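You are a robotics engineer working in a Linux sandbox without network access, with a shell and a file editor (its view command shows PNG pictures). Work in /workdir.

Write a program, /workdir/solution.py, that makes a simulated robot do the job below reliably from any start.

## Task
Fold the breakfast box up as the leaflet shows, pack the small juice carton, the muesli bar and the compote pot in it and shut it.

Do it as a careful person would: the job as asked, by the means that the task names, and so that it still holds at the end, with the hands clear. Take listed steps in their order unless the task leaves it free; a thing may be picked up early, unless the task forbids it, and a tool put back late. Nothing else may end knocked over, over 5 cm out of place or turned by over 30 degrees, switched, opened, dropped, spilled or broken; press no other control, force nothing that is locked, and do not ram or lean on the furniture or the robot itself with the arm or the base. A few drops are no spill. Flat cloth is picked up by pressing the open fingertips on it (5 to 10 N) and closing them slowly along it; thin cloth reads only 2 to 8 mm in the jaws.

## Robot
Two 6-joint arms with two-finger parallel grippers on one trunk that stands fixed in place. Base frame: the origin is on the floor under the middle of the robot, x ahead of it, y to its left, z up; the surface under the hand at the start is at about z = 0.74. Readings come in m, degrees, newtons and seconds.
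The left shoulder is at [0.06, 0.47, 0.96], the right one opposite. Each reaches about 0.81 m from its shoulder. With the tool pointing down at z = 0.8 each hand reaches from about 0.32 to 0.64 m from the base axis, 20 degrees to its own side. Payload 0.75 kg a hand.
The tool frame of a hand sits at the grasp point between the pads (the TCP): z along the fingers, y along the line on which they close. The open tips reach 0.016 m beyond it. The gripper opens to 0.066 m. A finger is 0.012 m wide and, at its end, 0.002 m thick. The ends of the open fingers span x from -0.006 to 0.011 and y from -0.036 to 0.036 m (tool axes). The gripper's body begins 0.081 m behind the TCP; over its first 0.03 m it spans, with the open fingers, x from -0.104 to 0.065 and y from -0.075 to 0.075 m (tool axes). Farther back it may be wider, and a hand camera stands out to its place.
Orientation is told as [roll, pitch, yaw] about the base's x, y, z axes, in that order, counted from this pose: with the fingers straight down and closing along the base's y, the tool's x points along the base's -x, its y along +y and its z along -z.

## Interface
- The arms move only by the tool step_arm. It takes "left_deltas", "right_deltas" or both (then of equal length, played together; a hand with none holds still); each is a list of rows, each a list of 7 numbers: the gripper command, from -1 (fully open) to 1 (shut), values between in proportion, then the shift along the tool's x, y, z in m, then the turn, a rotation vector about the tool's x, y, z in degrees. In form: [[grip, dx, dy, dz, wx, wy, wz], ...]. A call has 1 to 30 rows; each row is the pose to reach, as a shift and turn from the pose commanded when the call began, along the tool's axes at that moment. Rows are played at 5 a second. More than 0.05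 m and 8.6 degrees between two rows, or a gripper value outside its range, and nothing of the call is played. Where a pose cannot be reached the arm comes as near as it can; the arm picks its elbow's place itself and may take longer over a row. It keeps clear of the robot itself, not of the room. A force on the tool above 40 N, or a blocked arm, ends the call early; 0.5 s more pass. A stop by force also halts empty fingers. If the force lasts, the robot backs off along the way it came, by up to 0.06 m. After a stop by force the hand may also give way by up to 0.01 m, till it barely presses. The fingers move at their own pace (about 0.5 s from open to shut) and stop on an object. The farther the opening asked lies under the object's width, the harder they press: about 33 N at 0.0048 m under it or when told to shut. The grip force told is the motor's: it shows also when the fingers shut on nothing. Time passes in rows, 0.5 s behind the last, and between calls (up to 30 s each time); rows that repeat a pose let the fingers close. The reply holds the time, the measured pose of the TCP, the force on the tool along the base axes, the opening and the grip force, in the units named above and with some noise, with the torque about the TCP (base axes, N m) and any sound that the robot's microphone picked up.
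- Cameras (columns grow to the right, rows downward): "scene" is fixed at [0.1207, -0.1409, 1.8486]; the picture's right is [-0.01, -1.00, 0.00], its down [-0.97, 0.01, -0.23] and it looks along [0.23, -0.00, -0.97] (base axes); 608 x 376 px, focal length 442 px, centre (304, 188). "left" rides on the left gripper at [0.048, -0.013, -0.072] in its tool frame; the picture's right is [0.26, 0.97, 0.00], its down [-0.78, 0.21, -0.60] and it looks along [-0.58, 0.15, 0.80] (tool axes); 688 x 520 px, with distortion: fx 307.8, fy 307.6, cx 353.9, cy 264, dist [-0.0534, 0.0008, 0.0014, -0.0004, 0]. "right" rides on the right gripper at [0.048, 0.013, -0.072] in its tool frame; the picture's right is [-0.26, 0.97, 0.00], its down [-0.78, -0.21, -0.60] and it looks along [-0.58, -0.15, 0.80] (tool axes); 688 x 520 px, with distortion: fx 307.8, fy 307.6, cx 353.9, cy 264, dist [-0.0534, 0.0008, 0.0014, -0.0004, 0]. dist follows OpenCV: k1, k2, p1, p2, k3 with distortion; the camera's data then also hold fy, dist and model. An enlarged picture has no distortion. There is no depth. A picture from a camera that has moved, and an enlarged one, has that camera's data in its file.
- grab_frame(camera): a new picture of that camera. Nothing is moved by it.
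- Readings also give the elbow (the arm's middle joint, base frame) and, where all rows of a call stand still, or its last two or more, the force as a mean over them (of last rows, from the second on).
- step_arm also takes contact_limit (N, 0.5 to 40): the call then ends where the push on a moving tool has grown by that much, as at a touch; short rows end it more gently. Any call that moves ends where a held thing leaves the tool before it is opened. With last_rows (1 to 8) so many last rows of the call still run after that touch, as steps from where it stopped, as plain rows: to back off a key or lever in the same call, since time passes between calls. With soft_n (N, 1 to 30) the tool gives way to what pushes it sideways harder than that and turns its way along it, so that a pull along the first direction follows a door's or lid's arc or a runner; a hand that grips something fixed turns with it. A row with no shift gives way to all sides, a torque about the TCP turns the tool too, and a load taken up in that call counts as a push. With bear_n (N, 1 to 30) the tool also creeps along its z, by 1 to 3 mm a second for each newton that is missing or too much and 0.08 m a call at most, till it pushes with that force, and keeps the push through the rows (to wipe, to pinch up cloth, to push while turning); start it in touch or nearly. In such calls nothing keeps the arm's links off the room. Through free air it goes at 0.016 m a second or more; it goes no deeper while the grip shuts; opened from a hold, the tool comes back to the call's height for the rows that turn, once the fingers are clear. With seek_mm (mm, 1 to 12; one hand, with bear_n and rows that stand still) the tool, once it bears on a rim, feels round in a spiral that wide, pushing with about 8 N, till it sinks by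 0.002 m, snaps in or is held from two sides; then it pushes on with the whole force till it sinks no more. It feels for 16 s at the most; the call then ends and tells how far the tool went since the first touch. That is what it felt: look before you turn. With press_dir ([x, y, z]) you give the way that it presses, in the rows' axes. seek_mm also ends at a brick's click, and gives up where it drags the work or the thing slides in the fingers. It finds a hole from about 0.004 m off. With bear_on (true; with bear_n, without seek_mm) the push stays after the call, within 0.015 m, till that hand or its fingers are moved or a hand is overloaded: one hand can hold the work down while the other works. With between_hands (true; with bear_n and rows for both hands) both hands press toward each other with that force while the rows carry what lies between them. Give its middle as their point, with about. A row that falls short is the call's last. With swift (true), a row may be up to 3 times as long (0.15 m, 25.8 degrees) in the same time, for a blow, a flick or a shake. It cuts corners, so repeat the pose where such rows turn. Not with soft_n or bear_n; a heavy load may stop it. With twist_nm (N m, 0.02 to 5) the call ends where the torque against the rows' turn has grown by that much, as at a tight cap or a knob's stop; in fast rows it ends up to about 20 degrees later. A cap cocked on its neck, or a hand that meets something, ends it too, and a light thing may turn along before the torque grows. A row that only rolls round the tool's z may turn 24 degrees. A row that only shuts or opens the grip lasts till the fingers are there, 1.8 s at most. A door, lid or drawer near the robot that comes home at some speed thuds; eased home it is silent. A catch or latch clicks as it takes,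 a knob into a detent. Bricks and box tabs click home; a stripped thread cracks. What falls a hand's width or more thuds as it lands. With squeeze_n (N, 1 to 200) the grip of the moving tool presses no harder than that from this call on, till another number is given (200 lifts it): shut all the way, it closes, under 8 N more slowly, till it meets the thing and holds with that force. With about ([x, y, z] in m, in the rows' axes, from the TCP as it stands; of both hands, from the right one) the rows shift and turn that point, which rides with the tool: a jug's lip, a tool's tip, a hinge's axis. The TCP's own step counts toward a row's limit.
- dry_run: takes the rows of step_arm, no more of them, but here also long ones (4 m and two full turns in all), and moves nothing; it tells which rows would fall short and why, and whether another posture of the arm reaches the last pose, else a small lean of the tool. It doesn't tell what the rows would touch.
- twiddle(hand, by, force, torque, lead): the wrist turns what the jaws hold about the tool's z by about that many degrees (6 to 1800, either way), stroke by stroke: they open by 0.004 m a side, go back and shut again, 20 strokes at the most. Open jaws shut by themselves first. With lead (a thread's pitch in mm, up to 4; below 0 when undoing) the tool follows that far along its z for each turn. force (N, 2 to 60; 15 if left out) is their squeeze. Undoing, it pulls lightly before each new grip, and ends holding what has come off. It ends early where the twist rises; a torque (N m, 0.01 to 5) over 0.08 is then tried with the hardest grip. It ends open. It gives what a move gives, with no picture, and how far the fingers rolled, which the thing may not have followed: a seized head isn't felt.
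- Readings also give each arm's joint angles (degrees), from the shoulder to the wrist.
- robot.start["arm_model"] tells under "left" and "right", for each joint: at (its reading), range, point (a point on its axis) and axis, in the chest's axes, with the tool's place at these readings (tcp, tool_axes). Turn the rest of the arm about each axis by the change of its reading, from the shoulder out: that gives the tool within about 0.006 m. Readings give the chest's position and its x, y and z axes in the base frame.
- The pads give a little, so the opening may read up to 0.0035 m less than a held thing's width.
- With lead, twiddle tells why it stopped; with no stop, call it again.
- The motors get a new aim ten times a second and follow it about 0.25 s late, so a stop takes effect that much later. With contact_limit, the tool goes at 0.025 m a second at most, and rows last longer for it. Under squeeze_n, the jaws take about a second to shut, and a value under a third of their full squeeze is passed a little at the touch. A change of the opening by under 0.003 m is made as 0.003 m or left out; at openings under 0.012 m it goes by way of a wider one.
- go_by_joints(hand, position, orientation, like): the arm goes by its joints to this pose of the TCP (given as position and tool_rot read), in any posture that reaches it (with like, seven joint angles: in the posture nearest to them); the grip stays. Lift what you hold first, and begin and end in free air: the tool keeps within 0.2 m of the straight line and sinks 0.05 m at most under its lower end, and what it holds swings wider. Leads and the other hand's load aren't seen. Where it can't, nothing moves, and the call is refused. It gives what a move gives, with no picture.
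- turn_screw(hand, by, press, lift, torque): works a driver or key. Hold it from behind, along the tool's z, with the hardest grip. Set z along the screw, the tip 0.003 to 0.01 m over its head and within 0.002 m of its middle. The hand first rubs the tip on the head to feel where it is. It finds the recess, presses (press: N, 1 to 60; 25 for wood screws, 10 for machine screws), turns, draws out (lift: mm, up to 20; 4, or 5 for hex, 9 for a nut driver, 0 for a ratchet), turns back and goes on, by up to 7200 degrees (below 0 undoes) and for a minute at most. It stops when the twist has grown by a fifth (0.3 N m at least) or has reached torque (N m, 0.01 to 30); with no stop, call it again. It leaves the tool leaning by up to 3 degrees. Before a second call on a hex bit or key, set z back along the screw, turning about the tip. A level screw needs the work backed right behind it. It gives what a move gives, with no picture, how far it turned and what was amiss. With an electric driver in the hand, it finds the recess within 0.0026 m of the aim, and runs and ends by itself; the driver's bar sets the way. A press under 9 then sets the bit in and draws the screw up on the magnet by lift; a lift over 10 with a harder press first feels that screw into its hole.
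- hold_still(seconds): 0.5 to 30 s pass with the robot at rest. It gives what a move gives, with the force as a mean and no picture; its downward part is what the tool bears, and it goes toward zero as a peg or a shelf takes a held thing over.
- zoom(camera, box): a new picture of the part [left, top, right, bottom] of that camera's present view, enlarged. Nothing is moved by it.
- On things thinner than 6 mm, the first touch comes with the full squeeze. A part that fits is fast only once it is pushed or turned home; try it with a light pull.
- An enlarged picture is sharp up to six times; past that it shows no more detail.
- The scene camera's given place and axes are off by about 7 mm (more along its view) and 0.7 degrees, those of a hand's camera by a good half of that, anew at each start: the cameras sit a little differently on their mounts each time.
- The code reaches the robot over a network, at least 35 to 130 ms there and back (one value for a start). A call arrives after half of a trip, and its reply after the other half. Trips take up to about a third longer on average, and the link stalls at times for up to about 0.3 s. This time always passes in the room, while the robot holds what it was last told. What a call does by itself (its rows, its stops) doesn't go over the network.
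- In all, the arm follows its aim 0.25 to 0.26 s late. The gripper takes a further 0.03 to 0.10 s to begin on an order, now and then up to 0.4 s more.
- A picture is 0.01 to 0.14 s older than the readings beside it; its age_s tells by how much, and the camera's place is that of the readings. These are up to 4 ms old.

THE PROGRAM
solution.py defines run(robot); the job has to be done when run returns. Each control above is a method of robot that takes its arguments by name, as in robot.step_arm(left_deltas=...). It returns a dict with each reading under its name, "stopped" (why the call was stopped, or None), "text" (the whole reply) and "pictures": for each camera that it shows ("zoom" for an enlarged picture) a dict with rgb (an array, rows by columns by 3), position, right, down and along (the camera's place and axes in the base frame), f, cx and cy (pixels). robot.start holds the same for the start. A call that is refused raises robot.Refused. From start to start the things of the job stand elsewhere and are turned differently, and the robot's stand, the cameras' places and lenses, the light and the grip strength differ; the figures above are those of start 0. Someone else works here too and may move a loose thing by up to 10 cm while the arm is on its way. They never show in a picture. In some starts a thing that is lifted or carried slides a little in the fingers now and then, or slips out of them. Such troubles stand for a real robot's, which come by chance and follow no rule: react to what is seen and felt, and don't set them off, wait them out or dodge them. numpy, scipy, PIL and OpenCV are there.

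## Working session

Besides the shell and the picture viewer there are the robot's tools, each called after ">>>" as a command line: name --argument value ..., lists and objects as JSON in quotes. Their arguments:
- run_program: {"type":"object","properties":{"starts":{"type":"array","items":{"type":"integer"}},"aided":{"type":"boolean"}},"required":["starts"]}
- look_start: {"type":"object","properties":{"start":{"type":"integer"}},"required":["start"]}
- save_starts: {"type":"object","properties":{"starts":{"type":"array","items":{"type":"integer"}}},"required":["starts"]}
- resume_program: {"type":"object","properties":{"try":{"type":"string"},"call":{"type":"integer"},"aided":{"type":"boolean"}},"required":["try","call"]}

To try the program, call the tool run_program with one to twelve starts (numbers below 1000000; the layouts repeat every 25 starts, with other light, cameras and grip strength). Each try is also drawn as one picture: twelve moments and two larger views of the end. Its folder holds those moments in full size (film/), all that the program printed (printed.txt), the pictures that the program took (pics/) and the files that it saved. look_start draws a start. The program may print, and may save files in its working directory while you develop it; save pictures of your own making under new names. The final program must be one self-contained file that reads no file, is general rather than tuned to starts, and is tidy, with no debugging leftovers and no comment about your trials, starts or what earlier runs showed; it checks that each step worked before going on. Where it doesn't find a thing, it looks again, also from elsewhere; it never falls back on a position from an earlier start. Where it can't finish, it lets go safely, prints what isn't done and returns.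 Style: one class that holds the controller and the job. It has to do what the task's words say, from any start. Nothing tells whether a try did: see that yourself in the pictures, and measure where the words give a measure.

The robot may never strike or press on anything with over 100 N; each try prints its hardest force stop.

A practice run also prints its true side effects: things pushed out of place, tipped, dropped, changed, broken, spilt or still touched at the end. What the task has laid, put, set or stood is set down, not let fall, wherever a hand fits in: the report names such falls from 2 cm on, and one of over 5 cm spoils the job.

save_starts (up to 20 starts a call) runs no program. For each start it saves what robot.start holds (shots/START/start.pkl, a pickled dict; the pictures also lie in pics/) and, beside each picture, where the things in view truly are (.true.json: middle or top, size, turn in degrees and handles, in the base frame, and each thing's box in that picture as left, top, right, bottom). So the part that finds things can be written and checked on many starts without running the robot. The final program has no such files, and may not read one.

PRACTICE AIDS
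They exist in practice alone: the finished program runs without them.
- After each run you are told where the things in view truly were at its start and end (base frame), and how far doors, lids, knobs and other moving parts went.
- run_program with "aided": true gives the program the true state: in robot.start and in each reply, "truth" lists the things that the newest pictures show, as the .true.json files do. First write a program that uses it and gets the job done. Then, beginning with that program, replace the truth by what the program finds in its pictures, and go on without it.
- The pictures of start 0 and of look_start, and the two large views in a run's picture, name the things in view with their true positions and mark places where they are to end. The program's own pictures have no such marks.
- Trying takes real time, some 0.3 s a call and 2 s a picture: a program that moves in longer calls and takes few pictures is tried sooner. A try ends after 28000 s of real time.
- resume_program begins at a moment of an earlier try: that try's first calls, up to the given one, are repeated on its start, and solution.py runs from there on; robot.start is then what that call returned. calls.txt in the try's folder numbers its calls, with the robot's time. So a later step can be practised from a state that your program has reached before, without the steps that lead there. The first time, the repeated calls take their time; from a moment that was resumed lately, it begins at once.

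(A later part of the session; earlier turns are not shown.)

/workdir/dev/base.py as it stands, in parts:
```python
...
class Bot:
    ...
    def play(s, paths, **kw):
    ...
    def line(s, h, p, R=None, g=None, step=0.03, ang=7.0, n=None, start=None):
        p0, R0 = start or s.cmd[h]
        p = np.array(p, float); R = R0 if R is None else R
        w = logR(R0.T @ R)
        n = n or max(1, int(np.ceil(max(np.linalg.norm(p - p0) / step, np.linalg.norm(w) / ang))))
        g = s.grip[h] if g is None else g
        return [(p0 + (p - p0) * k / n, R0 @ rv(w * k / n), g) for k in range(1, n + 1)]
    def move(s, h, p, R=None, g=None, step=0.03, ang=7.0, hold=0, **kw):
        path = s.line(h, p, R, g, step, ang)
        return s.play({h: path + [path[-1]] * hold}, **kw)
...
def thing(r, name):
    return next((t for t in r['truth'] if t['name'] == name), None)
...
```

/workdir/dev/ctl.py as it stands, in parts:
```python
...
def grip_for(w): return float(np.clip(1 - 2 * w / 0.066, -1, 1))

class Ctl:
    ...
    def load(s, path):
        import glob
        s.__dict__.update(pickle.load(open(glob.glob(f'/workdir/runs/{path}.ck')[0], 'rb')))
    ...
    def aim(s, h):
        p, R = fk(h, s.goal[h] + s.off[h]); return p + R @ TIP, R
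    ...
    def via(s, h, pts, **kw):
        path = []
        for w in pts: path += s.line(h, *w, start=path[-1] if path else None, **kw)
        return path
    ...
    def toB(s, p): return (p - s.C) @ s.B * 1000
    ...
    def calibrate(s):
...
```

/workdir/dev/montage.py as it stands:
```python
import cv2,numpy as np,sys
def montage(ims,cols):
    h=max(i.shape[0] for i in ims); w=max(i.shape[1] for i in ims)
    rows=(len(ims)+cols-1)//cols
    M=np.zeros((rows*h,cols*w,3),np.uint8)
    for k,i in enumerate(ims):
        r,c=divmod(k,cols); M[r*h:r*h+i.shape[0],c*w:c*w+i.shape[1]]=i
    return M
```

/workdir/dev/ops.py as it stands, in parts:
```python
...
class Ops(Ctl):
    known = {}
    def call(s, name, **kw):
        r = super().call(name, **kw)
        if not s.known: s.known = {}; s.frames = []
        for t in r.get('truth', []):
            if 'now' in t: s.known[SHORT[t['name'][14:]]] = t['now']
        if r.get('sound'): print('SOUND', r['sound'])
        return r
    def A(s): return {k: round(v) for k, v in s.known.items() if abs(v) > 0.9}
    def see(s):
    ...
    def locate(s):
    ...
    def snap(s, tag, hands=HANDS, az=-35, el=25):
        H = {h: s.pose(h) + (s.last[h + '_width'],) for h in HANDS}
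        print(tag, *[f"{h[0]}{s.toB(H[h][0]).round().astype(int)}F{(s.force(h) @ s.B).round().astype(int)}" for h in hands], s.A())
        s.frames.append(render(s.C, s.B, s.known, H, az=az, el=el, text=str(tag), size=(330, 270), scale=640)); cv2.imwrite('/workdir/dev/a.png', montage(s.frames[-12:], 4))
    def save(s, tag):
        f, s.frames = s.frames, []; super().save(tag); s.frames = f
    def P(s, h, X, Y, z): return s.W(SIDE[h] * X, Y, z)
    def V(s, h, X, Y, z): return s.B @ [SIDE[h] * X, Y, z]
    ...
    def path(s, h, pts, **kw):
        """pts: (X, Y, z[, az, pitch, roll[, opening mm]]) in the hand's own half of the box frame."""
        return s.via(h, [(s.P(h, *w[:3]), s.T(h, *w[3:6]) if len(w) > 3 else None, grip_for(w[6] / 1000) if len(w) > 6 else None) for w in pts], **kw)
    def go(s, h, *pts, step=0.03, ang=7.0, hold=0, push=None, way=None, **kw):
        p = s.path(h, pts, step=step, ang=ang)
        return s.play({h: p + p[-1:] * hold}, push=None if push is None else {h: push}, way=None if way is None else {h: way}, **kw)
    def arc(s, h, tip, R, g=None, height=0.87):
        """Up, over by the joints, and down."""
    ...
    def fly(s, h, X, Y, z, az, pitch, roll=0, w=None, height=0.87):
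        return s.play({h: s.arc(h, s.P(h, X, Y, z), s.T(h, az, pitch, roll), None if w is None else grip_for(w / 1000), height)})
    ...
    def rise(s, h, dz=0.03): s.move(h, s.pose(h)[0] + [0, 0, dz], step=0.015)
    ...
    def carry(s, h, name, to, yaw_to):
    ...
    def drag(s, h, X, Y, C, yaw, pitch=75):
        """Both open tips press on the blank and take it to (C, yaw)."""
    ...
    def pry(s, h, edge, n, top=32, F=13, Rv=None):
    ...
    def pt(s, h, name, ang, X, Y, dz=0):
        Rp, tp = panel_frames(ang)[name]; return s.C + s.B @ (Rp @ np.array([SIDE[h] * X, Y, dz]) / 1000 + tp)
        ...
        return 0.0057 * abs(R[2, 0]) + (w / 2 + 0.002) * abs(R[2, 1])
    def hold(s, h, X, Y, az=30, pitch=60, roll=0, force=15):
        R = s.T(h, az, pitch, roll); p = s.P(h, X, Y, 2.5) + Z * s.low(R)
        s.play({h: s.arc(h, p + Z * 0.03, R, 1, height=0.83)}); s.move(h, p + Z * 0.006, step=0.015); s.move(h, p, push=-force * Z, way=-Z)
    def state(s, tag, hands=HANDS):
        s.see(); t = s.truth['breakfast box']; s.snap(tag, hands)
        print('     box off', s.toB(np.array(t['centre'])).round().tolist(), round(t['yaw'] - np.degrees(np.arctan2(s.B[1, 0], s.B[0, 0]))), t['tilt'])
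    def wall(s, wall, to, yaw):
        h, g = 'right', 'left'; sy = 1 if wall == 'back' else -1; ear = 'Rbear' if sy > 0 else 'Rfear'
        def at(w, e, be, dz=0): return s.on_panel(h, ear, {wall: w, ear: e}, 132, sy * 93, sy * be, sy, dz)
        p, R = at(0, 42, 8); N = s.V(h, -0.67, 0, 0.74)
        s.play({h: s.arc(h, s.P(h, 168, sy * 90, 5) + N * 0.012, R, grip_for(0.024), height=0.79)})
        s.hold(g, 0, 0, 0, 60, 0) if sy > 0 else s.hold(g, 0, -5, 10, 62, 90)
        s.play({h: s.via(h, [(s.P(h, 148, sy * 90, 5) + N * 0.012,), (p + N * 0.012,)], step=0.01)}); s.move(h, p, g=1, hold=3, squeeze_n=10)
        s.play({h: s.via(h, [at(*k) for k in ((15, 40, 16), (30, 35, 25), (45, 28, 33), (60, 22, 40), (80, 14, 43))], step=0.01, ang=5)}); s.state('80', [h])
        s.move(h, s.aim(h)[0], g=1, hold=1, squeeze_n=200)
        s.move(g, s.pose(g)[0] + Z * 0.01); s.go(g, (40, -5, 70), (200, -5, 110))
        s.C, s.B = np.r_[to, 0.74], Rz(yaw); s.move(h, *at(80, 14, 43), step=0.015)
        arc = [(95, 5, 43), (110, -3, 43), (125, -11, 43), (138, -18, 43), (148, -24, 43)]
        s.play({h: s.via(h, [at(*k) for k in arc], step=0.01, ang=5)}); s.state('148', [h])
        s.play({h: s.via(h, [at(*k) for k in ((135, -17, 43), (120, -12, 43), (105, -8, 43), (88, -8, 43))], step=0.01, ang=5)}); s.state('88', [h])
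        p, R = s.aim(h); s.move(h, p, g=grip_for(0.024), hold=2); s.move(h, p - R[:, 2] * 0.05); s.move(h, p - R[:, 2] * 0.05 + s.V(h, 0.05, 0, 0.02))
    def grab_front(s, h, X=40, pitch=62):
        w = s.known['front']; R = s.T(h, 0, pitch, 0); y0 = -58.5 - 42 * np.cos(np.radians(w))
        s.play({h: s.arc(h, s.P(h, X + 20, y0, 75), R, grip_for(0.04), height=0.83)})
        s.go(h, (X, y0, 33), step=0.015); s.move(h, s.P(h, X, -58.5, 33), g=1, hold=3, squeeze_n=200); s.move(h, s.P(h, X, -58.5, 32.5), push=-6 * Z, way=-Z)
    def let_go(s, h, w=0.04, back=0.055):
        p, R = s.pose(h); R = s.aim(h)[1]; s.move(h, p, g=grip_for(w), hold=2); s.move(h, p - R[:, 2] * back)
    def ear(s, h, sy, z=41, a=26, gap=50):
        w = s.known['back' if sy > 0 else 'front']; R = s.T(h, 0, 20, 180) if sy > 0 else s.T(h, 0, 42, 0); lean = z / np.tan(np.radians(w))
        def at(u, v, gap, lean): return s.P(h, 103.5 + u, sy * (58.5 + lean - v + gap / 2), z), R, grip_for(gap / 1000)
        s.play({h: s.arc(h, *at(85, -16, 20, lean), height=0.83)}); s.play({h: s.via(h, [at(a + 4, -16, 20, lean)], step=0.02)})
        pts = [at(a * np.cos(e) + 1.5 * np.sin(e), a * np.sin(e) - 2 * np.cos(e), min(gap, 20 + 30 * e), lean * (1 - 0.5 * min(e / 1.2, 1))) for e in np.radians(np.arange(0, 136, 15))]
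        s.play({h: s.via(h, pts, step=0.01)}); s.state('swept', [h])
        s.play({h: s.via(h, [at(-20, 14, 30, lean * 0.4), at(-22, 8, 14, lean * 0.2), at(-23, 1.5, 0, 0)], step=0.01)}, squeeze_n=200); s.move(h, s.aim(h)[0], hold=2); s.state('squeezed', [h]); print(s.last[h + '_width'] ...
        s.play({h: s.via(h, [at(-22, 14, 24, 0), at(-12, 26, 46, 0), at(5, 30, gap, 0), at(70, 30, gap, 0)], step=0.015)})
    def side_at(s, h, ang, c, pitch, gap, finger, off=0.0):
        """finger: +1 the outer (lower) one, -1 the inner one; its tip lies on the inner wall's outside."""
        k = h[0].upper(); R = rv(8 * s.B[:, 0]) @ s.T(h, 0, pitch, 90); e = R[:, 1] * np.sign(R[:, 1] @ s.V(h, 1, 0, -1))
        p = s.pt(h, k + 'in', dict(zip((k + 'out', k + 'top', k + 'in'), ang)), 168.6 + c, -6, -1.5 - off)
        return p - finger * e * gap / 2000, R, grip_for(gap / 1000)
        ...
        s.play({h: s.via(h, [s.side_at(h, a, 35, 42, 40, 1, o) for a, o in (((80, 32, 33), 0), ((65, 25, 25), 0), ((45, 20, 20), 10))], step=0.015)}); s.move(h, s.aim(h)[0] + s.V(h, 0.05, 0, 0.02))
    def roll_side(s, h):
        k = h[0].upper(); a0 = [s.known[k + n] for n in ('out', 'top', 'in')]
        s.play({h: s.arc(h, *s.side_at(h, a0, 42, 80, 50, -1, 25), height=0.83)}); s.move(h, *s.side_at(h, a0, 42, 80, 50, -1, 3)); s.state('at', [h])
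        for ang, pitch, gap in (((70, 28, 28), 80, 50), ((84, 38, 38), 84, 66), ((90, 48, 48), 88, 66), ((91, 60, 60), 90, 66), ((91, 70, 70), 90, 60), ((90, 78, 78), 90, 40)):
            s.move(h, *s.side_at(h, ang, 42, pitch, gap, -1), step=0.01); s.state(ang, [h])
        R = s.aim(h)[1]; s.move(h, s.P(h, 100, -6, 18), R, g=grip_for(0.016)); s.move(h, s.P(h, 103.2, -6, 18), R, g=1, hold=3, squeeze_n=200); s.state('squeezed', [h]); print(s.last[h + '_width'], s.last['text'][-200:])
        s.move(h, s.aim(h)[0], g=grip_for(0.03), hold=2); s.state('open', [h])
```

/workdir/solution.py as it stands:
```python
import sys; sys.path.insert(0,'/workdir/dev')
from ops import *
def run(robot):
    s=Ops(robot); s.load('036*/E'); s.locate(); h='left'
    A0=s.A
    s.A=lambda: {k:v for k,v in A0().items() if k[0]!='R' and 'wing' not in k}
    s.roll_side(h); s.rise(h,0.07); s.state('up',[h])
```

View /workdir/runs/037_start14/film.png

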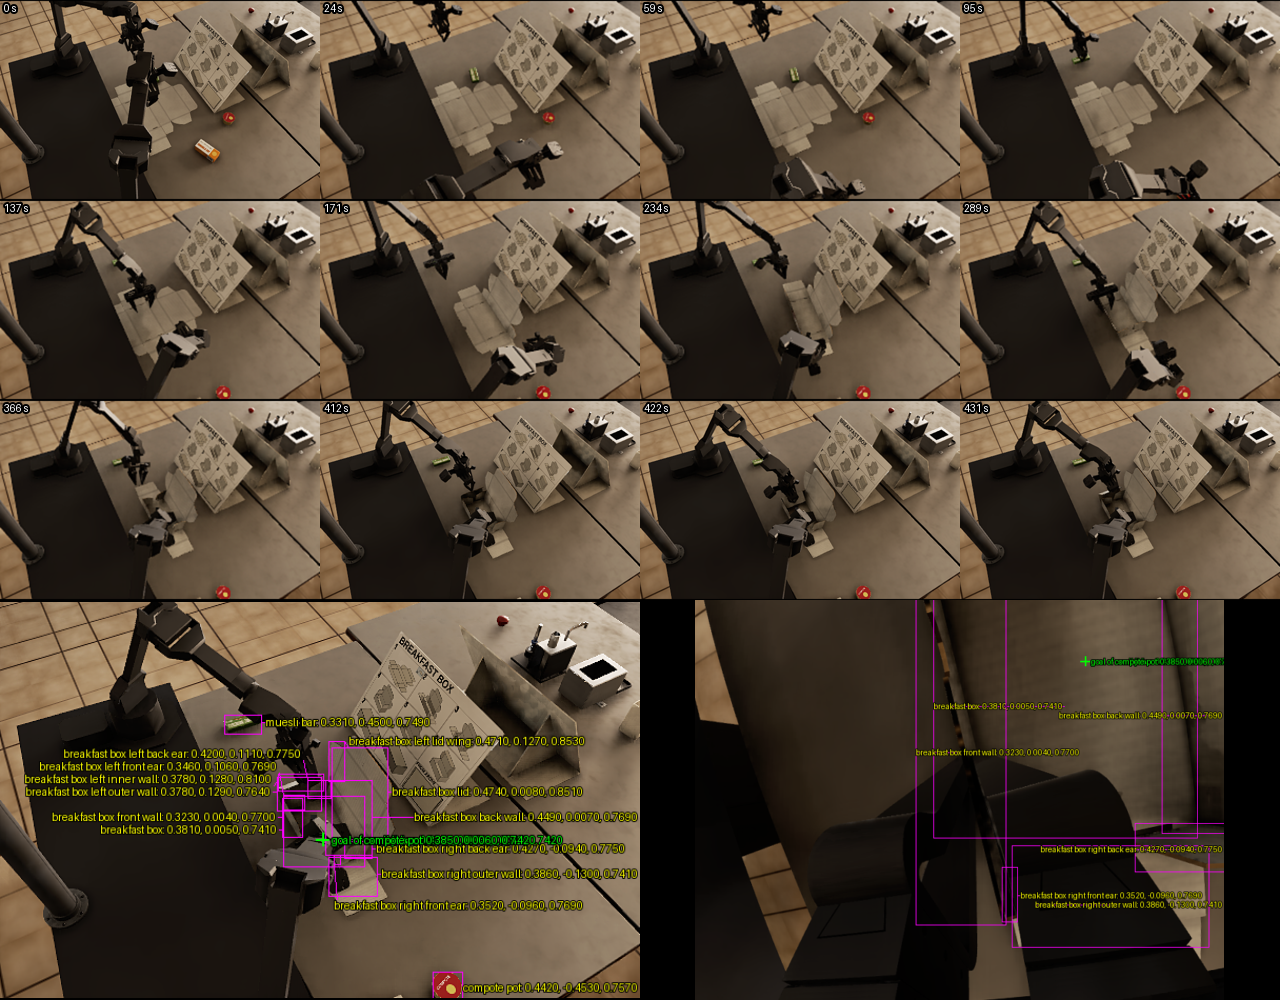

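```bash
cd /workdir
cat runs/011*/solution.py runs/022*/solution.py runs/032*/solution.py; python - <<'E'
import json,glob
for k in range(25):
    T={}
    for f in glob.glob(f'/workdir/shots/{k}/pics/*.true.json'):
        d=json.load(open(f)); d=d if isinstance(d,list) else d.get('things',d)
        for t in d: T[t['name']]=t
    print(k,*[f"{n.split()[-1]} {T[n]['centre'][0]:.2f},{T[n]['centre'][1]:.2f},{T[n]['yaw']:.0f}" if n in T else '-' for n in ('breakfast box','small juice carton','muesli bar','compote pot')],sep=' | ')
E
```

```text
import sys; sys.path.insert(0,'/workdir/dev')
from ctl import *
def run(robot):
    s=Ctl(robot)
    t=thing(robot.start,'breakfast box'); s.C=np.array(t['centre']); s.C[2]=0.74; s.B=Rz(t['yaw'])
    s.calibrate(); s.save('cal')
    B,W=s.B,s.W
    RL=frame(B@[0.4,0,-1],B@[-1,0,0])
    s.move('left',W(-20,0,60),RL,g=1); s.report('left')
    s.move('left',W(-20,0,10),step=0.015); s.report('left')
    for z in (5,2,0,-2,-5): s.move('left',W(-20,0,z)); s.report('left',z)
    s.save('hold')
    a=np.radians(35)
    RR=frame(B@[-np.cos(a),0,-np.sin(a)],[0,0,1]); o=RR[:,1]*0.033
    s.move('right',W(240,0,100)+o,RR); s.report('right')
    s.move('right',W(240,0,12)+o,RR,step=0.015); s.report('right')
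    for x,z in ((236,4),(233,1),(230,0),(227,0),(224,0),(220,0),(215,0),(205,1)):
        s.move('right',W(x,0,z)+o); s.report('right',np.round(s.toB(s.pose('right')[0]-o),1)); s.peek(x,('right',))
import sys; sys.path.insert(0,'/workdir/dev')
from ops import *
def run(robot):
    s=Ops(robot); s.load('011*/cal'); s.locate()
    s.carry('right','small juice carton',[0.30,-0.45],0)
    s.carry('right','compote pot',[0.44,-0.45],10)
    s.carry('left','muesli bar',[0.33,0.45],0)
    s.drag('left',40,20,[0.278,0],-90); s.locate()
    s.save('A')
    s.fly('left',30,-10,30,0,80,90,0); s.press('left',30,-10); s.locate()
    s.fly('right',155,188,30,0,90,90,0); s.call('grab_frame',camera='right')
    s.flick('right',147.5,188,52); s.snap('flick')
    s.save('B')
import sys; sys.path.insert(0,'/workdir/dev')
from ops import *
def run(robot):
    s=Ops(robot); s.load('022*/A'); h='right'
    s.fly(h,129,82,40,0,90,-90,66); s.locate()
    s.pry(h,s.P(h,158.3,82,0),s.V(h,1,0,0),top=44); s.locate()
    s.wall('back',(0.40,-0.02),-90); s.locate(); s.save('B')
    s.play({h:s.arc(h,s.P(h,240,-82,80),s.T(h,0,90,-90),-1,height=0.82)}); s.go(h,(129,-82,60))
    s.pry(h,s.P(h,158.3,-82,0),s.V(h,1,0,0),top=40); s.locate()
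    s.wall('front',(0.39,0.0),-90); s.locate(); s.save('C')
0 | box 0.29,-0.20,-116 | carton 0.38,-0.51,-114 | bar 0.32,0.36,-145 | pot 0.61,-0.24,164
1 | box 0.26,-0.08,-113 | carton 0.45,-0.30,171 | bar 0.47,0.39,132 | pot 0.60,-0.32,18
2 | box 0.32,0.11,-57 | carton 0.49,-0.40,71 | bar 0.49,0.38,-97 | pot 0.54,-0.21,0
3 | box 0.29,-0.18,-82 | carton 0.50,-0.34,143 | bar 0.63,0.17,22 | pot 0.63,-0.33,-154
4 | box 0.34,0.02,-89 | carton 0.49,-0.24,17 | bar 0.47,0.47,146 | pot 0.57,-0.09,-17
5 | box 0.30,0.03,-90 | carton 0.35,-0.25,-28 | bar 0.46,0.35,-30 | pot 0.57,-0.23,-72
6 | box 0.35,-0.15,-63 | carton 0.34,-0.39,165 | bar 0.55,0.32,-81 | pot 0.74,-0.32,107
7 | box 0.32,-0.03,-117 | carton 0.56,-0.27,167 | bar 0.46,0.27,-42 | pot 0.67,-0.43,-180
8 | box 0.27,-0.10,-74 | carton 0.61,-0.30,104 | bar 0.39,0.27,-109 | pot 0.40,-0.30,-133
9 | box 0.39,-0.21,-123 | carton 0.41,-0.45,42 | bar 0.45,0.28,50 | pot 0.57,-0.32,-83
10 | box 0.28,0.07,-76 | carton 0.58,-0.08,-20 | bar 0.33,0.38,-160 | pot 0.58,-0.27,-10
11 | box 0.37,0.01,-58 | carton 0.33,-0.32,-178 | bar 0.46,0.47,-7 | pot 0.57,-0.23,-2
12 | box 0.28,-0.14,-125 | carton 0.28,-0.41,172 | bar 0.43,0.27,-119 | pot 0.42,-0.36,168
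13 | box 0.25,-0.01,-120 | carton 0.60,-0.29,-121 | bar 0.46,0.34,82 | pot 0.46,-0.23,115
14 | box 0.29,0.06,-88 | carton 0.49,-0.26,114 | bar 0.46,0.27,77 | pot 0.67,-0.16,39
15 | box 0.34,-0.07,-60 | carton 0.49,-0.28,179 | bar 0.54,0.16,47 | pot 0.53,-0.40,-110
16 | box 0.30,-0.07,-130 | carton 0.35,-0.31,31 | bar 0.56,0.36,50 | pot 0.48,-0.38,-147
17 | box 0.40,-0.20,-127 | carton 0.36,-0.40,166 | bar 0.43,0.27,-38 | pot 0.70,-0.24,-100
18 | box 0.32,-0.05,-84 | carton 0.45,-0.27,-70 | bar 0.54,0.30,127 | pot 0.56,-0.17,177
19 | box 0.30,0.04,-53 | carton 0.40,-0.26,134 | bar 0.45,0.52,108 | pot 0.55,-0.13,-51
20 | box 0.35,-0.12,-57 | carton 0.50,-0.35,98 | bar 0.54,0.35,-70 | pot 0.60,-0.34,-93
21 | box 0.32,-0.17,-100 | carton 0.42,-0.41,152 | bar 0.58,0.27,102 | pot 0.48,-0.29,70
22 | box 0.32,0.07,-69 | carton 0.46,-0.31,28 | bar 0.46,0.35,-63 | pot 0.52,-0.17,175
23 | box 0.29,-0.02,-90 | carton 0.42,-0.41,-33 | bar 0.42,0.18,179 | pot 0.42,-0.30,109
24 | box 0.28,0.02,-125 | carton 0.49,-0.40,34 | bar 0.39,0.25,-44 | pot 0.59,-0.29,12
```

```bash
cd /workdir; cat > solution.py <<'E'
import sys; sys.path.insert(0,'/workdir/dev')
from ops import *
def run(robot):
    s=Ops(robot); h='right'
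    t=thing(robot.start,'breakfast box'); s.C=np.array(t['centre']); s.C[2]=0.74; s.B=Rz(t['yaw'])
    s.calibrate(); s.locate(); s.truth.update({t['name']:t for t in robot.start['truth'] if 'breakfast' not in t['name']})
    for a in (('right','small juice carton',[0.30,-0.45],0),('right','compote pot',[0.44,-0.45],10),('left','muesli bar',[0.33,0.45],0)):
        try: s.carry(*a)
        except Exception as e: print('carry',e)
    s.drag('left',40,20,[0.285,0],-90); s.go('left',(200,0,110)); s.locate()
    s.state=lambda *a: print(a[0],s.A())
    s.fly(h,129,82,40,0,90,-90,66)
    s.pry(h,s.P(h,158.3,82,0),s.V(h,1,0,0),top=44); s.locate()
    s.wall('back',(0.40,-0.02),-90); s.locate(); s.save('B')
    s.play({h:s.arc(h,s.P(h,240,-82,80),s.T(h,0,90,-90),-1,height=0.82)}); s.go(h,(129,-82,60))
    s.pry(h,s.P(h,158.3,-82,0),s.V(h,1,0,0),top=40); s.locate()
    s.wall('front',(0.39,0.0),-90); s.locate(); s.save('C')
E
```

```text
(no output)
```

>>> run_program --starts '[10,18,22]' --aided true

```text
start 10: the program crashed; ended at 138 s after 99 calls; force stops 1, the hardest at 40 N; side effects: none; picture: runs/038_start10/film.png
truly, at the start (base frame, m): breakfast box middle [0.277, 0.073, 0.741], turned -76.0 degrees; small juice carton middle [0.581, -0.082, 0.756], turned -20.0 degrees; breakfast box inside top [0.281, 0.074, 0.742], turned -76.0 degrees; muesli bar middle [0.334, 0.384, 0.749], turned -160.0 degrees; compote pot middle [0.579, -0.272, 0.757], turned -10.0 degrees; breakfast box left lid wing middle [0.419, 0.231, 0.741], turned to 0.0 degrees (shut 90.0, open 0.0); breakfast box left back ear middle [0.329, 0.219, 0.741], turned to 0.0 degrees (shut 90.0, open 0.0); breakfast box lid middle [0.446, 0.115, 0.741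], turned to -0.0 degrees (shut 90.0, open 0.0); breakfast box tuck flap middle [0.526, 0.135, 0.741], turned to -0.0 degrees (shut 90.0, open 0.0); breakfast box back wall middle [0.362, 0.094, 0.741], turned to -0.0 degrees (shut 90.0, open 0.0); breakfast box left outer wall middle [0.244, 0.204, 0.741], turned to 0.0 degrees (shut 90.0, open 0.0); breakfast box left wall top middle [0.237, 0.234, 0.741], turned to 0.0 degrees (shut 90.0, open 0.0); breakfast box left inner wall middle [0.229, 0.264, 0.741], turned to 0.0 degrees (shut 90.0, open 0.0); leaflet middle [0.741, 0.178, 0.873], turned -84.0 degrees; breakfast box right lid wing middle [0.476, 0.0, 0.741], turned to 0.0 degrees (shut 90.0, open 0.0); breakfast box left front ear middle [0.162, 0.178, 0.741], turned to -0.0 degrees (shut 90.0, open 0.0)
truly, at the end (base frame, m): breakfast box middle [0.386, -0.02, 0.741], turned -88.0 degrees; small juice carton middle [0.591, -0.087, 0.756], turned -15.0 degrees; breakfast box inside top [0.39, -0.02, 0.742], turned -88.0 degrees; muesli bar middle [0.33, 0.449, 0.749], turned 180.0 degrees; breakfast box right inner wall middle [0.393, -0.217, 0.742], turned to 0.0 degrees (shut 90.0, open 0.0); breakfast box right back ear middle [0.459, -0.147, 0.766], turned to -0.1 degrees (shut 90.0, open 0.0); breakfast box right lid wing middle [0.492, -0.136, 0.85], turned to 0.3 degrees (shut 90.0, open 0.0); breakfast box right wall top middle [0.392, -0.186, 0.742], turned to 0.0 degrees (shut 90.0, open 0.0); breakfast box right outer wall middle [0.391, -0.155, 0.741], turned to 0.5 degrees (shut 90.0, open 0.0); breakfast box left front ear middle [0.295, 0.106, 0.741], turned to 0.1 degrees (shut 90.0, open 0.0); breakfast box left inner wall middle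 [0.378, 0.177, 0.741], turned to -0.1 degrees (shut 90.0, open 0.0); breakfast box left wall top middle [0.379, 0.146, 0.741], turned to -0.0 degrees (shut 90.0, open 0.0); breakfast box right front ear middle [0.305, -0.153, 0.742], turned to 1.2 degrees (shut 90.0, open 0.0); breakfast box left outer wall middle [0.381, 0.115, 0.741], turned to 0.1 degrees (shut 90.0, open 0.0); breakfast box lid middle [0.487, -0.016, 0.848], turned to 0.7 degrees (shut 90.0, open 0.0); breakfast box back wall middle [0.455, -0.018, 0.768], turned to 67.8 degrees (shut 90.0, open 0.0)
truly, parts that move: breakfast box left lid wing turns from 90 (shut) to 0 (open) degrees: 0 at the start, 0 to 0 on the way, 0 at the end; breakfast box left back ear turns from 90 (shut) to 0 (open) degrees: 0 at the start, 0 to 0 on the way, 0 at the end; breakfast box lid turns from 90 (shut) to 0 (open) degrees: -0 at the start, -0 to 0.7 on the way, 0.7 at the end; breakfast box tuck flap turns from 90 (shut) to 0 (open) degrees: -0 at the start, -0 to -0 on the way, 0 at the end; breakfast box back wall turns from 90 (shut) to 0 (open) degrees: -0 at the start, -0 to 144.8 on the way, 67.8 at the end; breakfast box left outer wall turns from 90 (shut) to 0 (open) degrees: 0 at the start, 0 to 0.1 on the way, 0.1 at the end; breakfast box left wall top turns from 90 (shut) to 0 (open) degrees: 0 at the start, 0 to 0 on the way, -0 at the end; breakfast box left inner wall turns from 90 (shut) to 0 (open) degrees: 0 at the start, -0.1 to 0 on the way, -0.1 at the end
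calib [ -1.2   0.1   0.1   2.2   0.2  -2.2  -4.2  -4.3   2.6   0.2  -0.3   0.1   1.    0.   -0.   -1.6  -1.5  -0.3  -3.1   2.5   0.8   0.2   0.5  -0.  277.5  73.3 -75.7] res [0.9 0.9 0.6 1.  0.9 1.1 0.8 1.3 1.5 0.9 1.8 1.1]
box [  0.277    0.0728 -76.0218] tilt 0 {}
carry right out of reach [ 0.5866 -0.0841  0.87  ]
grip compote pot 0 0.0515 6.9
grip muesli bar 0 0.0422 0.1
STOPPED stopped in row 1 (left hand): the force on the tool passed its limit at 40 N (the readings are from after the stop); the commanded pose is now the measured one
drag err [ 0.2  0.4 -0. ] 0.0
box [  0.2931   0.0109 -75.3864] tilt 0 {}
pry 30.9 0.0531 9.1 to 36 0.0521 7.0 {'Rbear': 34} -> {'Rbear': 11}
box [  0.2922   0.0091 -74.6541] tilt 0 {'Rbear': 11}
80 {'back': 75, 'Rbear': 16}
148 {'back': 145, 'Rbear': -22}
88 {'back': 87, 'Rbear': -5, 'Rout': 1, 'Rfear': 1}
box [  0.3859  -0.0199 -87.8094] tilt 0 {'back': 68, 'Rfear': 1}
Traceback (most recent call last):
  File "solution.py", line 14, in run
    s.wall('back',(0.40,-0.02),-90); s.locate(); s.save('B')
                                                 ~~~~~~^^^^^
  File "/workdir/dev/ops.py", line 45, in save
    f, s.frames = s.frames, []; super().save(tag); s.frames = f
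                                ~~~~~~~~~~~~^^^^^
  File "/workdir/dev/ctl.py", line 33, in save
    pickle.dump(d, open(f'{tag}.ck', 'wb')); print('CHECKPOINT', tag, 'call', s.calls)
    ~~~~~~~~~~~^^^^^^^^^^^^^^^^^^^^^^^^^^^^
AttributeError: Can't get local object 'run.<locals>.<lambda>'

start 18: the program crashed; ended at 165 s after 109 calls; force stops 2, the hardest at 45 N; side effects: none; picture: runs/038_start18/film.png
truly, at the start (base frame, m): breakfast box middle [0.323, -0.047, 0.741], turned -84.0 degrees; small juice carton middle [0.453, -0.272, 0.756], turned -70.0 degrees; breakfast box inside top [0.327, -0.047, 0.742], turned -84.0 degrees; muesli bar middle [0.536, 0.3, 0.749], turned 127.0 degrees; compote pot middle [0.561, -0.174, 0.759], turned 177.0 degrees; breakfast box left wall top middle [0.305, 0.118, 0.741], turned to -0.0 degrees (shut 90.0, open 0.0); breakfast box left inner wall middle [0.301, 0.149, 0.741], turned to -0.0 degrees (shut 90.0, open 0.0); breakfast box left outer wall middle [0.308, 0.087, 0.741], turned to -0.0 degrees (shut 90.0, open 0.0); breakfast box left back ear middle [0.394, 0.09, 0.741], turned to -0.0 degrees (shut 90.0, open 0.0); breakfast box left front ear middle [0.223, 0.072, 0.741], turned to -0.0 degrees (shut 90.0, open 0.0); breakfast box left lid wing middle [0.485, 0.09, 0.741], turned to 0.0 degrees (shut 90.0, open 0.0); breakfast box back wall middle [0.41, -0.038, 0.741], turned to -0.0 degrees (shut 90.0, open 0.0); breakfast box right outer wall middle [0.338, -0.182, 0.741], turned to -0.0 degrees (shut 90.0, open 0.0); breakfast box right wall top middle [0.341, -0.213, 0.741], turned to -0.0 degrees (shut 90.0, open 0.0); breakfast box right front ear middle [0.252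, -0.185, 0.741], turned to -0.0 degrees (shut 90.0, open 0.0); breakfast box front wall middle [0.236, -0.057, 0.741], turned to 0.0 degrees (shut 90.0, open 0.0)
truly, at the end (base frame, m): breakfast box middle [0.404, -0.009, 0.741], turned -91.0 degrees; breakfast box inside top [0.408, -0.009, 0.742], turned -91.0 degrees; breakfast box right lid wing middle [0.506, -0.131, 0.849], turned to 0.3 degrees (shut 90.0, open 0.0); breakfast box right back ear middle [0.469, -0.14, 0.766], turned to 0.8 degrees (shut 90.0, open 0.0); breakfast box right inner wall middle [0.399, -0.206, 0.741], turned to -0.0 degrees (shut 90.0, open 0.0); breakfast box left front ear middle [0.321, 0.122, 0.742], turned to 1.2 degrees (shut 90.0, open 0.0); breakfast box right wall top middle [0.4, -0.175, 0.741], turned to -0.0 degrees (shut 90.0, open 0.0); breakfast box right outer wall middle [0.4, -0.144, 0.741], turned to 0.0 degrees (shut 90.0, open 0.0); breakfast box left inner wall middle [0.409, 0.188, 0.741], turned to 0.0 degrees (shut 90.0, open 0.0); breakfast box left wall top middle [0.408, 0.157, 0.741], turned to 0.4 degrees (shut 90.0, open 0.0); breakfast box left outer wall middle [0.407, 0.126, 0.741], turned to 0.0 degrees (shut 90.0, open 0.0); breakfast box right front ear middle [0.315, -0.136, 0.742], turned to 0.2 degrees (shut 90.0, open 0.0); breakfast box left back ear middle [0.477, 0.118, 0.766], turned to -1.2 degrees (shut 90.0, open 0.0); breakfast box front wall middle [0.317, -0.007, 0.742], turned to 1.1 degrees (shut 90.0, open 0.0); breakfast box lid middle [0.508, -0.012, 0.847], turned to -0.4 degrees (shut 90.0, open 0.0); breakfast box left lid wing middle [0.511, 0.108, 0.849], turned to 0.0 degrees (shut 90.0, open 0.0)
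truly, parts that move: breakfast box left wall top turns from 90 (shut) to 0 (open) degrees: -0 at the start, -0 to 0.4 on the way, 0.4 at the end; breakfast box left inner wall turns from 90 (shut) to 0 (open) degrees: -0 at the start, -0 to -0 on the way, 0 at the end; breakfast box left outer wall turns from 90 (shut) to 0 (open) degrees: -0 at the start, -0 to 0.4 on the way, 0 at the end; breakfast box left back ear turns from 90 (shut) to 0 (open) degrees: -0 at the start, -1.2 to -0 on the way, -1.2 at the end; breakfast box left front ear turns from 90 (shut) to 0 (open) degrees: -0 at the start, -0 to 1.2 on the way, 1.2 at the end; breakfast box left lid wing turns from 90 (shut) to 0 (open) degrees: 0 at the start, 0 to 0 on the way, 0 at the end; breakfast box back wall turns from 90 (shut) to 0 (open) degrees: -0 at the start, -0 to 144.5 on the way, 67 at the end; breakfast box right outer wall turns from 90 (shut) to 0 (open) degrees: -0 at the start, -0 to 0.2 on the way, 0 at the end
calib [ -0.4  -0.2   0.    0.8   1.    0.6  -7.6  -0.5  -5.7   0.1   0.1   0.   -0.8   0.1   0.4   1.5  -0.2  -2.7   1.1  -0.8  -6.3   0.2  -0.1  -0.  321.1 -47.8 -83.4] res [1.1 0.7 1.3 1.4 0.6 0.9 1.1 0.9 1.1 0.9 0.8 1.1]
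box [  0.323   -0.0473 -83.8466] tilt 0 {}
grip small juice carton 0 0.0461 3.6
grip compote pot 0 0.0527 5.4
grip muesli bar 0 0.045 0.1
drag err [ 0.9 -3.3 -0. ] 0.4
drag err [ 1.1 -3.7 -0. ] 0.4
STOPPED stopped in row 1 (left hand): the force on the tool passed its limit at 40 N (the readings are from after the stop); the commanded pose is now the measured one
drag err [-0.3 -0.6 -0. ] -0.2
box [  0.2928  -0.0089 -86.9893] tilt 0 {}
STOPPED stopped in row 2 (right hand): the force on the tool passed its limit at 45 N (the readings are from after the stop); the commanded pose is now the measured one
pry 31.0 0.0552 16.4 to 44 0.0518 10.1 {'Rbear': 43} -> {'Rbear': 17}
box [  0.2937  -0.0119 -86.2725] tilt 0 {'Rbear': 17}
80 {'Rbear': 27, 'back': 59}
148 {'Rbear': -23, 'Lfear': 1, 'back': 144}
88 {'Rbear': -9, 'Lfear': 1, 'back': 87}
box [  0.4041  -0.009  -91.3975] tilt 0 {'Lbear': -1, 'Lfear': 1, 'back': 67, 'front': 1}
Traceback (most recent call last):
  File "solution.py", line 14, in run
    s.wall('back',(0.40,-0.02),-90); s.locate(); s.save('B')
                                                 ~~~~~~^^^^^
  File "/workdir/dev/ops.py", line 45, in save
    f, s.frames = s.frames, []; super().save(tag); s.frames = f
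                                ~~~~~~~~~~~~^^^^^
  File "/workdir/dev/ctl.py", line 33, in save
    pickle.dump(d, open(f'{tag}.ck', 'wb')); print('CHECKPOINT', tag, 'call', s.calls)
    ~~~~~~~~~~~^^^^^^^^^^^^^^^^^^^^^^^^^^^^
AttributeError: Can't get local object 'run.<locals>.<lambda>'

start 22: the program crashed; ended at 159 s after 109 calls; force stops 2, the hardest at 40 N; side effects: none; picture: runs/038_start22/film.png
truly, at the start (base frame, m): breakfast box middle [0.32, 0.07, 0.741], turned -69.0 degrees; small juice carton middle [0.461, -0.308, 0.756], turned 28.0 degrees; breakfast box inside top [0.324, 0.072, 0.742], turned -69.0 degrees; muesli bar middle [0.457, 0.353, 0.749], turned -63.0 degrees; compote pot middle [0.523, -0.175, 0.757], turned 175.0 degrees; breakfast box left back ear middle [0.355, 0.222, 0.741], turned to 0.0 degrees (shut 90.0, open 0.0); breakfast box back wall middle [0.402, 0.101, 0.741], turned to -0.0 degrees (shut 90.0, open 0.0); breakfast box left lid wing middle [0.442, 0.244, 0.741], turned to 0.0 degrees (shut 90.0, open 0.0); breakfast box left outer wall middle [0.272, 0.196, 0.741], turned to 0.0 degrees (shut 90.0, open 0.0); breakfast box lid middle [0.483, 0.132, 0.741], turned to -0.0 degrees (shut 90.0, open 0.0); breakfast box left wall top middle [0.261, 0.226, 0.741], turned to 0.0 degrees (shut 90.0, open 0.0); breakfast box left inner wall middle [0.25, 0.255, 0.741], turned to 0.0 degrees (shut 90.0, open 0.0); breakfast box right front ear middle [0.285, -0.081, 0.741], turned to -0.0 degrees (shut 90.0, open 0.0); breakfast box tuck flap middle [0.561, 0.161, 0.741], turned to -0.0 degrees (shut 90.0, open 0.0); breakfast box left front ear middle [0.194, 0.161, 0.741], turned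 to -0.0 degrees (shut 90.0, open 0.0); breakfast box front wall middle [0.239, 0.039, 0.741], turned to 0.0 degrees (shut 90.0, open 0.0)
truly, at the end (base frame, m): breakfast box middle [0.302, 0.004, 0.741], turned -76.0 degrees; small juice carton middle [0.298, -0.449, 0.756], turned 0.0 degrees; breakfast box inside top [0.306, 0.005, 0.742], turned -76.0 degrees; muesli bar middle [0.333, 0.451, 0.749], turned 0.0 degrees; compote pot middle [0.438, -0.45, 0.757], turned 155.0 degrees; breakfast box left inner wall middle [0.254, 0.196, 0.741], turned to 0.0 degrees (shut 90.0, open 0.0); breakfast box left wall top middle [0.262, 0.166, 0.741], turned to 0.0 degrees (shut 90.0, open 0.0); breakfast box left outer wall middle [0.269, 0.135, 0.741], turned to 0.0 degrees (shut 90.0, open 0.0); breakfast box left front ear middle [0.187, 0.109, 0.741], turned to 0.0 degrees (shut 90.0, open 0.0); breakfast box left back ear middle [0.354, 0.151, 0.741], turned to 0.1 degrees (shut 90.0, open 0.0); breakfast box right inner wall middle [0.349, -0.187, 0.741], turned to -0.0 degrees (shut 90.0, open 0.0); breakfast box right back ear middle [0.416, -0.1, 0.741], turned to 0.0 degrees (shut 90.0, open 0.0); breakfast box right wall top middle [0.342, -0.157, 0.741], turned to -0.0 degrees (shut 90.0, open 0.0); breakfast box right lid wing middle [0.501, -0.069, 0.741], turned to 0.1 degrees (shut 90.0, open 0.0); breakfast box right outer wall middle [0.334, -0.127, 0.741], turned to 0.0 degrees (shut 90.0, open 0.0); breakfast box left lid wing middle [0.444, 0.163, 0.741], turned to 0.0 degrees (shut 90.0, open 0.0)
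truly, parts that move: breakfast box left back ear turns from 90 (shut) to 0 (open) degrees: 0 at the start, 0 to 0.1 on the way, 0.1 at the end; breakfast box back wall turns from 90 (shut) to 0 (open) degrees: -0 at the start, -0 to -0 on the way, -0 at the end; breakfast box left lid wing turns from 90 (shut) to 0 (open) degrees: 0 at the start, 0 to 0 on the way, 0 at the end; breakfast box left outer wall turns from 90 (shut) to 0 (open) degrees: 0 at the start, 0 to 0 on the way, 0 at the end; breakfast box lid turns from 90 (shut) to 0 (open) degrees: -0 at the start, -0 to -0 on the way, 0 at the end; breakfast box left wall top turns from 90 (shut) to 0 (open) degrees: 0 at the start, 0 to 0 on the way, 0 at the end; breakfast box left inner wall turns from 90 (shut) to 0 (open) degrees: 0 at the start, 0 to 0 on the way, 0 at the end; breakfast box right front ear turns from 90 (shut) to 0 (open) degrees: -0 at the start, -0 to -0 on the way, 0 at the end
calib [ -0.8  -0.3   0.4   2.4   0.8   1.8  -0.    0.9  -0.9   0.3   0.   -0.    1.1  -0.2   0.5  -2.8  -0.4  -2.1   3.8  -4.9  -0.3   0.2  -0.1   0.  316.9  68.3 -68.9] res [0.8 0.5 1.6 1.3 0.7 1.  0.8 1.4 0.7 1.8 1.8 2. ]
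box [  0.3201   0.07   -69.2703] tilt 0 {}
grip small juice carton 0 0.0454 6.6
grip compote pot 0 0.0521 8.7
grip muesli bar 0 0.0451 0.0
drag err [-9.3 -5.5 -0. ] -2.3
drag err [-5.9 -1.3 -0. ] -0.8
drag err [ 5.2  3.1 -0. ] 1.1
box [  0.2981  -0.0088 -75.009 ] tilt 0 {}
STOPPED stopped in row 1 (right hand): the force on the tool passed its limit at 40 N (the readings are from after the stop); the commanded pose is now the measured one
pry 22.8 0.0505 2.9 to 40 0.0486 0.1 {} -> {}
box [  0.3018   0.0049 -75.9117] tilt 0 {}
STOPPED stopped in row 1 (left hand): the force on the tool passed its limit at 40 N (the readings are from after the stop); the commanded pose is now the measured one
80 {}
148 {}
88 {}
box [  0.3019   0.0041 -76.0502] tilt 0 {}
Traceback (most recent call last):
  File "solution.py", line 14, in run
    s.wall('back',(0.40,-0.02),-90); s.locate(); s.save('B')
                                                 ~~~~~~^^^^^
  File "/workdir/dev/ops.py", line 45, in save
    f, s.frames = s.frames, []; super().save(tag); s.frames = f
                                ~~~~~~~~~~~~^^^^^
  File "/workdir/dev/ctl.py", line 33, in save
    pickle.dump(d, open(f'{tag}.ck', 'wb')); print('CHECKPOINT', tag, 'call', s.calls)
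    ~~~~~~~~~~~^^^^^^^^^^^^^^^^^^^^^^^^^^^^
AttributeError: Can't get local object 'run.<locals>.<lambda>'
```

```bash
cd /workdir
cat runs/031*/solution.py; tail -12 runs/030*/solution.py; cat runs/035*/solution.py; grep -c . runs/032*/calls.txt; sed -n '66,128p' runs/032*/calls.txt | cut -c1-40 | tr '\n' ';'
```

```text
import sys; sys.path.insert(0,'/workdir/dev')
from ops import *
def run(robot):
    s=Ops(robot); s.load('030*/back127'); h,g='right','left'; wall='back'; sy=1; ear='Rbear'
    def at(w, e, be, dz=0): return s.on_panel(h, ear, {wall: w, ear: e}, 132, sy * 93, sy * be, sy, dz)
    def by(w, X, az, pitch, dz=-1):
        R = s.T(g, -sy * az, pitch); n = s.pt(g, wall, {wall: w}, X, sy * 103, -1000) - s.pt(g, wall, {wall: w}, X, sy * 103)
        return s.pt(g, wall, {wall: w}, X, sy * 103, dz) + n * (0.0057 * abs(n @ R[:, 0]) + 0.002 * abs(n @ R[:, 1])), R
    p, R = by(127, 80, 25, 55, -25)
    s.play({g: s.via(g, [(p + s.V(g, 0.1, 0, 0.01), R), (p, R)])}); s.move(g, *by(127, 80, 25, 55, 1), step=0.008); s.state('landed')
    for w,e in ((133,-6),(139,-13),(145,-20)):
        s.play({g:s.line(g,*by(w,80,25,55,2),n=2),h:s.line(h,*at(w,e,43),n=2)},push={g:-3*Z}); s.state(w); print(s.last['right_width'])
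    p, R = s.aim(h); s.move(h, p, g=grip_for(0.016), hold=3); s.state('open'); print(s.last['right_width'])
    s.move(h, p + s.V(h, 0.06, 0, 0.012)); s.move(h, p + s.V(h, 0.1, 0, 0.06)); s.state('released')
    s.play({g: s.via(g, [by(w, 80, 25, 55) for w in (155, 165, 172)], step=0.008)}); s.move(g, s.aim(g)[0], push=-14 * Z, way=-Z); s.state('172')
    for w,pitch in ((165, 55), (150, 55), (140,52),(130, 48), (120,44),(110, 40), (95, 36)):
        s.move(g,*by(w,80,25,pitch),step=0.008); s.state(w,[g])
    s.move(g, s.aim(g)[0] + s.V(g, 0.03, sy * 0.02, 0)); s.move(g, s.aim(g)[0] + s.V(g, 0.08, 0, 0.03)); s.state('done')
    s.locate(); s.save('B')
import sys; sys.path.insert(0,'/workdir/dev')
from ops import *
def run(robot):
    s=Ops(robot); s.load('022*/A'); h='right'
    s.fly(h,129,82,40,0,90,-90,66); s.locate(); s.call('grab_frame',camera=h)
    s.pry(h,s.P(h,158.3,82,0),s.V(h,1,0,0),top=44); s.locate()
    s.wall('back',(0.39,-0.02),-90); s.locate(); s.save('B')
import sys; sys.path.insert(0,'/workdir/dev')
from ops import *
def run(robot):
    s=Ops(robot); s.load('034*/C'); s.locate()
    for h,g in (('right','left'),('left','right')):
        s.grab_front(g); s.locate()
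        if h=='right':
            p,R=s.aim(g); C,B=np.array([0.38,0,0.74]),Rz(-90); s.move(g,C+B@s.B.T@(p-s.C),B@s.B.T@R,step=0.01,ang=3); s.C,s.B=C,B; s.locate()
        for sy in (-1,1): s.ear(h,sy); s.locate()
        s.go(h,(230,0,110))
        if h=='right': s.let_go(g); s.go(g,(200,-40,120))
    s.save('D')
184
66 110.5 s zoom;67 110.6 s zoom;68 114.8 s step_arm;69 114.9 s grab_frame;70 115.0 s grab_frame;71 115.1 s grab_frame;72 115.2 s zoom;73 115.4 s zoom;74 115.5 s zoom;75 116.9 s step_arm;76 117.7 s step_arm;77 118.5 s step_arm;78 124.5 s step_arm;79 127.2 s step_arm;80 128.2 s step_arm;81 129.2 s step_arm;82 129.3 s grab_frame;83 129.4 s grab_frame;84 129.5 s grab_frame;85 129.7 s zoom;86 129.8 s zoom;87 129.9 s zoom;88 136.7 s step_arm;89 138.1 s step_arm;90 140.7 s step_arm;91 142.5 s step_arm;92 143.3 s step_arm;93 145.1 s step_arm;94 146.5 s step_arm;95 150.5 s step_arm;96 150.6 s grab_frame;97 150.7 s grab_frame;98 150.8 s grab_frame;99 151.0 s zoom;100 151.1 s zoom;101 151.2 s zoom;102 152.5 s step_arm;103 153.4 s step_arm;104 155.8 s step_arm;105 158.0 s step_arm;106 162.2 s step_arm;107 162.4 s grab_frame;108 162.5 s grab_frame;109 162.6 s grab_frame;110 162.7 s zoom;111 162.8 s zoom;112 163.0 s zoom;113 166.8 s step_arm;114 166.9 s grab_frame;115 167.0 s grab_frame;116 167.1 s grab_frame;117 167.3 s zoom;118 167.4 s zoom;119 167.5 s zoom;120 169.0 s step_arm;121 170.0 s step_arm;122 171.0 s step_arm;123 171.1 s grab_frame;124 171.2 s grab_frame;125 171.4 s grab_frame;126 171.5 s zoom;127 171.6 s zoom;128 171.7 s zoom;
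```

```bash
cd /workdir; python - <<'E'
t=open('dev/ops.py').read()
t=t.replace("""s.state('148', [h])
""","""s.state('148', [h])
        def by(w, dz):
            R = s.T(g, -sy * 25, 55); n = s.pt(g, wall, {wall: w}, 80, sy * 105, -1000) - s.pt(g, wall, {wall: w}, 80, sy * 105)
            return s.pt(g, wall, {wall: w}, 80, sy * 105, dz) + n * (0.0057 * abs(n @ R[:, 0]) + 0.002 * abs(n @ R[:, 1])), R
        p, R = by(145, -20); s.play({g: s.via(g, [(p + s.V(g, 0.1, 0, 0.02), R), (p, R)])}); s.move(g, *by(145, -1), step=0.01)
        s.play({g: s.line(g, *by(154, -1), n=2) + [by(154, -1) + (1,)] * 5, h: s.line(h, *at(156, -33, 43), n=2)}, push={g: -20 * Z}, way={g: -Z}); s.state('pressed')
        s.play({g: s.via(g, [by(146, -1), by(146, -20)], step=0.01), h: s.line(h, *at(148, -24, 43), n=2)}); s.state('off')
        s.go(g, (190, 0, 60)); s.hold(g, 195, 0, 0, 60, 0, height=0.77)
""")
t=t.replace("roll=0, force=15):","roll=0, force=15, height=0.83):").replace("R, 1, height=0.83)}); s.move(h, p + Z * 0.006","R, 1, height=height)}); s.move(h, p + Z * 0.006")
t=t.replace("((135, -17, 43), (120, -12, 43), (105, -8, 43), (88, -8, 43))","((135, -17, 43), (120, -12, 43), (105, -10, 43), (91, -10, 43))")
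t=t.replace("""s.play({h: s.via(h, [at(-20, 14, 30, lean * 0.4), at(-22, 8, 14, lean * 0.2), at(-23, 1.5, 0, 0)], step=0.01)}, squeeze_n=200)""","""s.play({h: s.via(h, [at(-20, 15, 30, lean * 0.4), at(-21, shut - 1, shut, 0)], step=0.01)}, squeeze_n=200)""").replace("a=26, gap=50):","a=26, gap=50, shut=13):")
t=t.replace("at(-22, 14, 24, 0), at(-12, 26, 46, 0)","at(-20, 18, 28, 0), at(-12, 26, 46, 0)")
a=t.index("    def roll_side")
t=t[:a]+'''    def roll_side(s, h):
        k = h[0].upper(); a0 = [s.known[k + n] for n in ('out', 'top', 'in')]
        s.play({h: s.arc(h, *s.side_at(h, a0, 38, 80, 50, -1, 25), height=0.83)}); s.move(h, *s.side_at(h, a0, 38, 80, 50, -1, 3))
        for ang, c, pitch, gap in (((70, 28, 28), 38, 80, 50), ((84, 38, 38), 39, 84, 66), ((90, 48, 48), 42, 88, 66), ((91, 60, 60), 45, 90, 66), ((91, 70, 70), 47, 90, 60), ((90, 78, 78), 48, 90, 40)):
            s.move(h, *s.side_at(h, ang, c, pitch, gap, -1), step=0.01)
            if ang[0] > 80: s.state(ang, [h])
        R = s.aim(h)[1]; s.move(h, s.P(h, 100, -6, 13), R, g=grip_for(0.016)); s.move(h, s.P(h, 103.2, -6, 13), R, g=1, hold=3, squeeze_n=200); print(s.last[h + '_width'], s.last.get('sound')); s.state('squeezed', [h])
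        s.move(h, s.aim(h)[0], g=grip_for(0.03), hold=2); s.state('open', [h])
'''
t=t.replace("def A(s): return {k: round(v) for k, v in s.known.items() if abs(v) > 0.9}","def A(s): return ' '.join(f'{k} {v:.0f}' for k, v in sorted(s.known.items()) if abs(v) > 1.5 and (not s.only or any(o in k for o in s.only)))").replace("    known = {}\n","    known = {}; only = ()\n")
t=t.replace("""s.snap(tag, hands)
        print('     box off', s.toB(np.array(t['centre'])).round().tolist(), round(t['yaw'] - np.degrees(np.arctan2(s.B[1, 0], s.B[0, 0]))), t['tilt'])""","""print('off', s.toB(np.array(t['centre'])).round().astype(int), round(t['yaw'] - np.degrees(np.arctan2(s.B[1, 0], s.B[0, 0]))), t['tilt'], end=' | '); s.snap(tag, hands)""")
open('dev/ops.py','w').write(t)
E
cat > solution.py <<'E'
import sys; sys.path.insert(0,'/workdir/dev')
from ops import *
def run(robot):
    s=Ops(robot); s.load('022*/A'); h='right'
    s.fly(h,129,82,40,0,90,-90,66); s.locate()
    s.pry(h,s.P(h,158.3,82,0),s.V(h,1,0,0),top=44); s.locate()
    s.wall('back',(0.40,-0.02),-90); s.locate(); s.rise('left'); s.save('B')
    s.play({h:s.arc(h,s.P(h,240,-82,80),s.T(h,0,90,-90),-1,height=0.82)}); s.go(h,(129,-82,60))
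    s.pry(h,s.P(h,158.3,-82,0),s.V(h,1,0,0),top=40); s.locate()
    s.wall('front',(0.39,0.0),-90); s.rise('left'); s.locate(); s.save('C')
E
```

```text
(no output)
```

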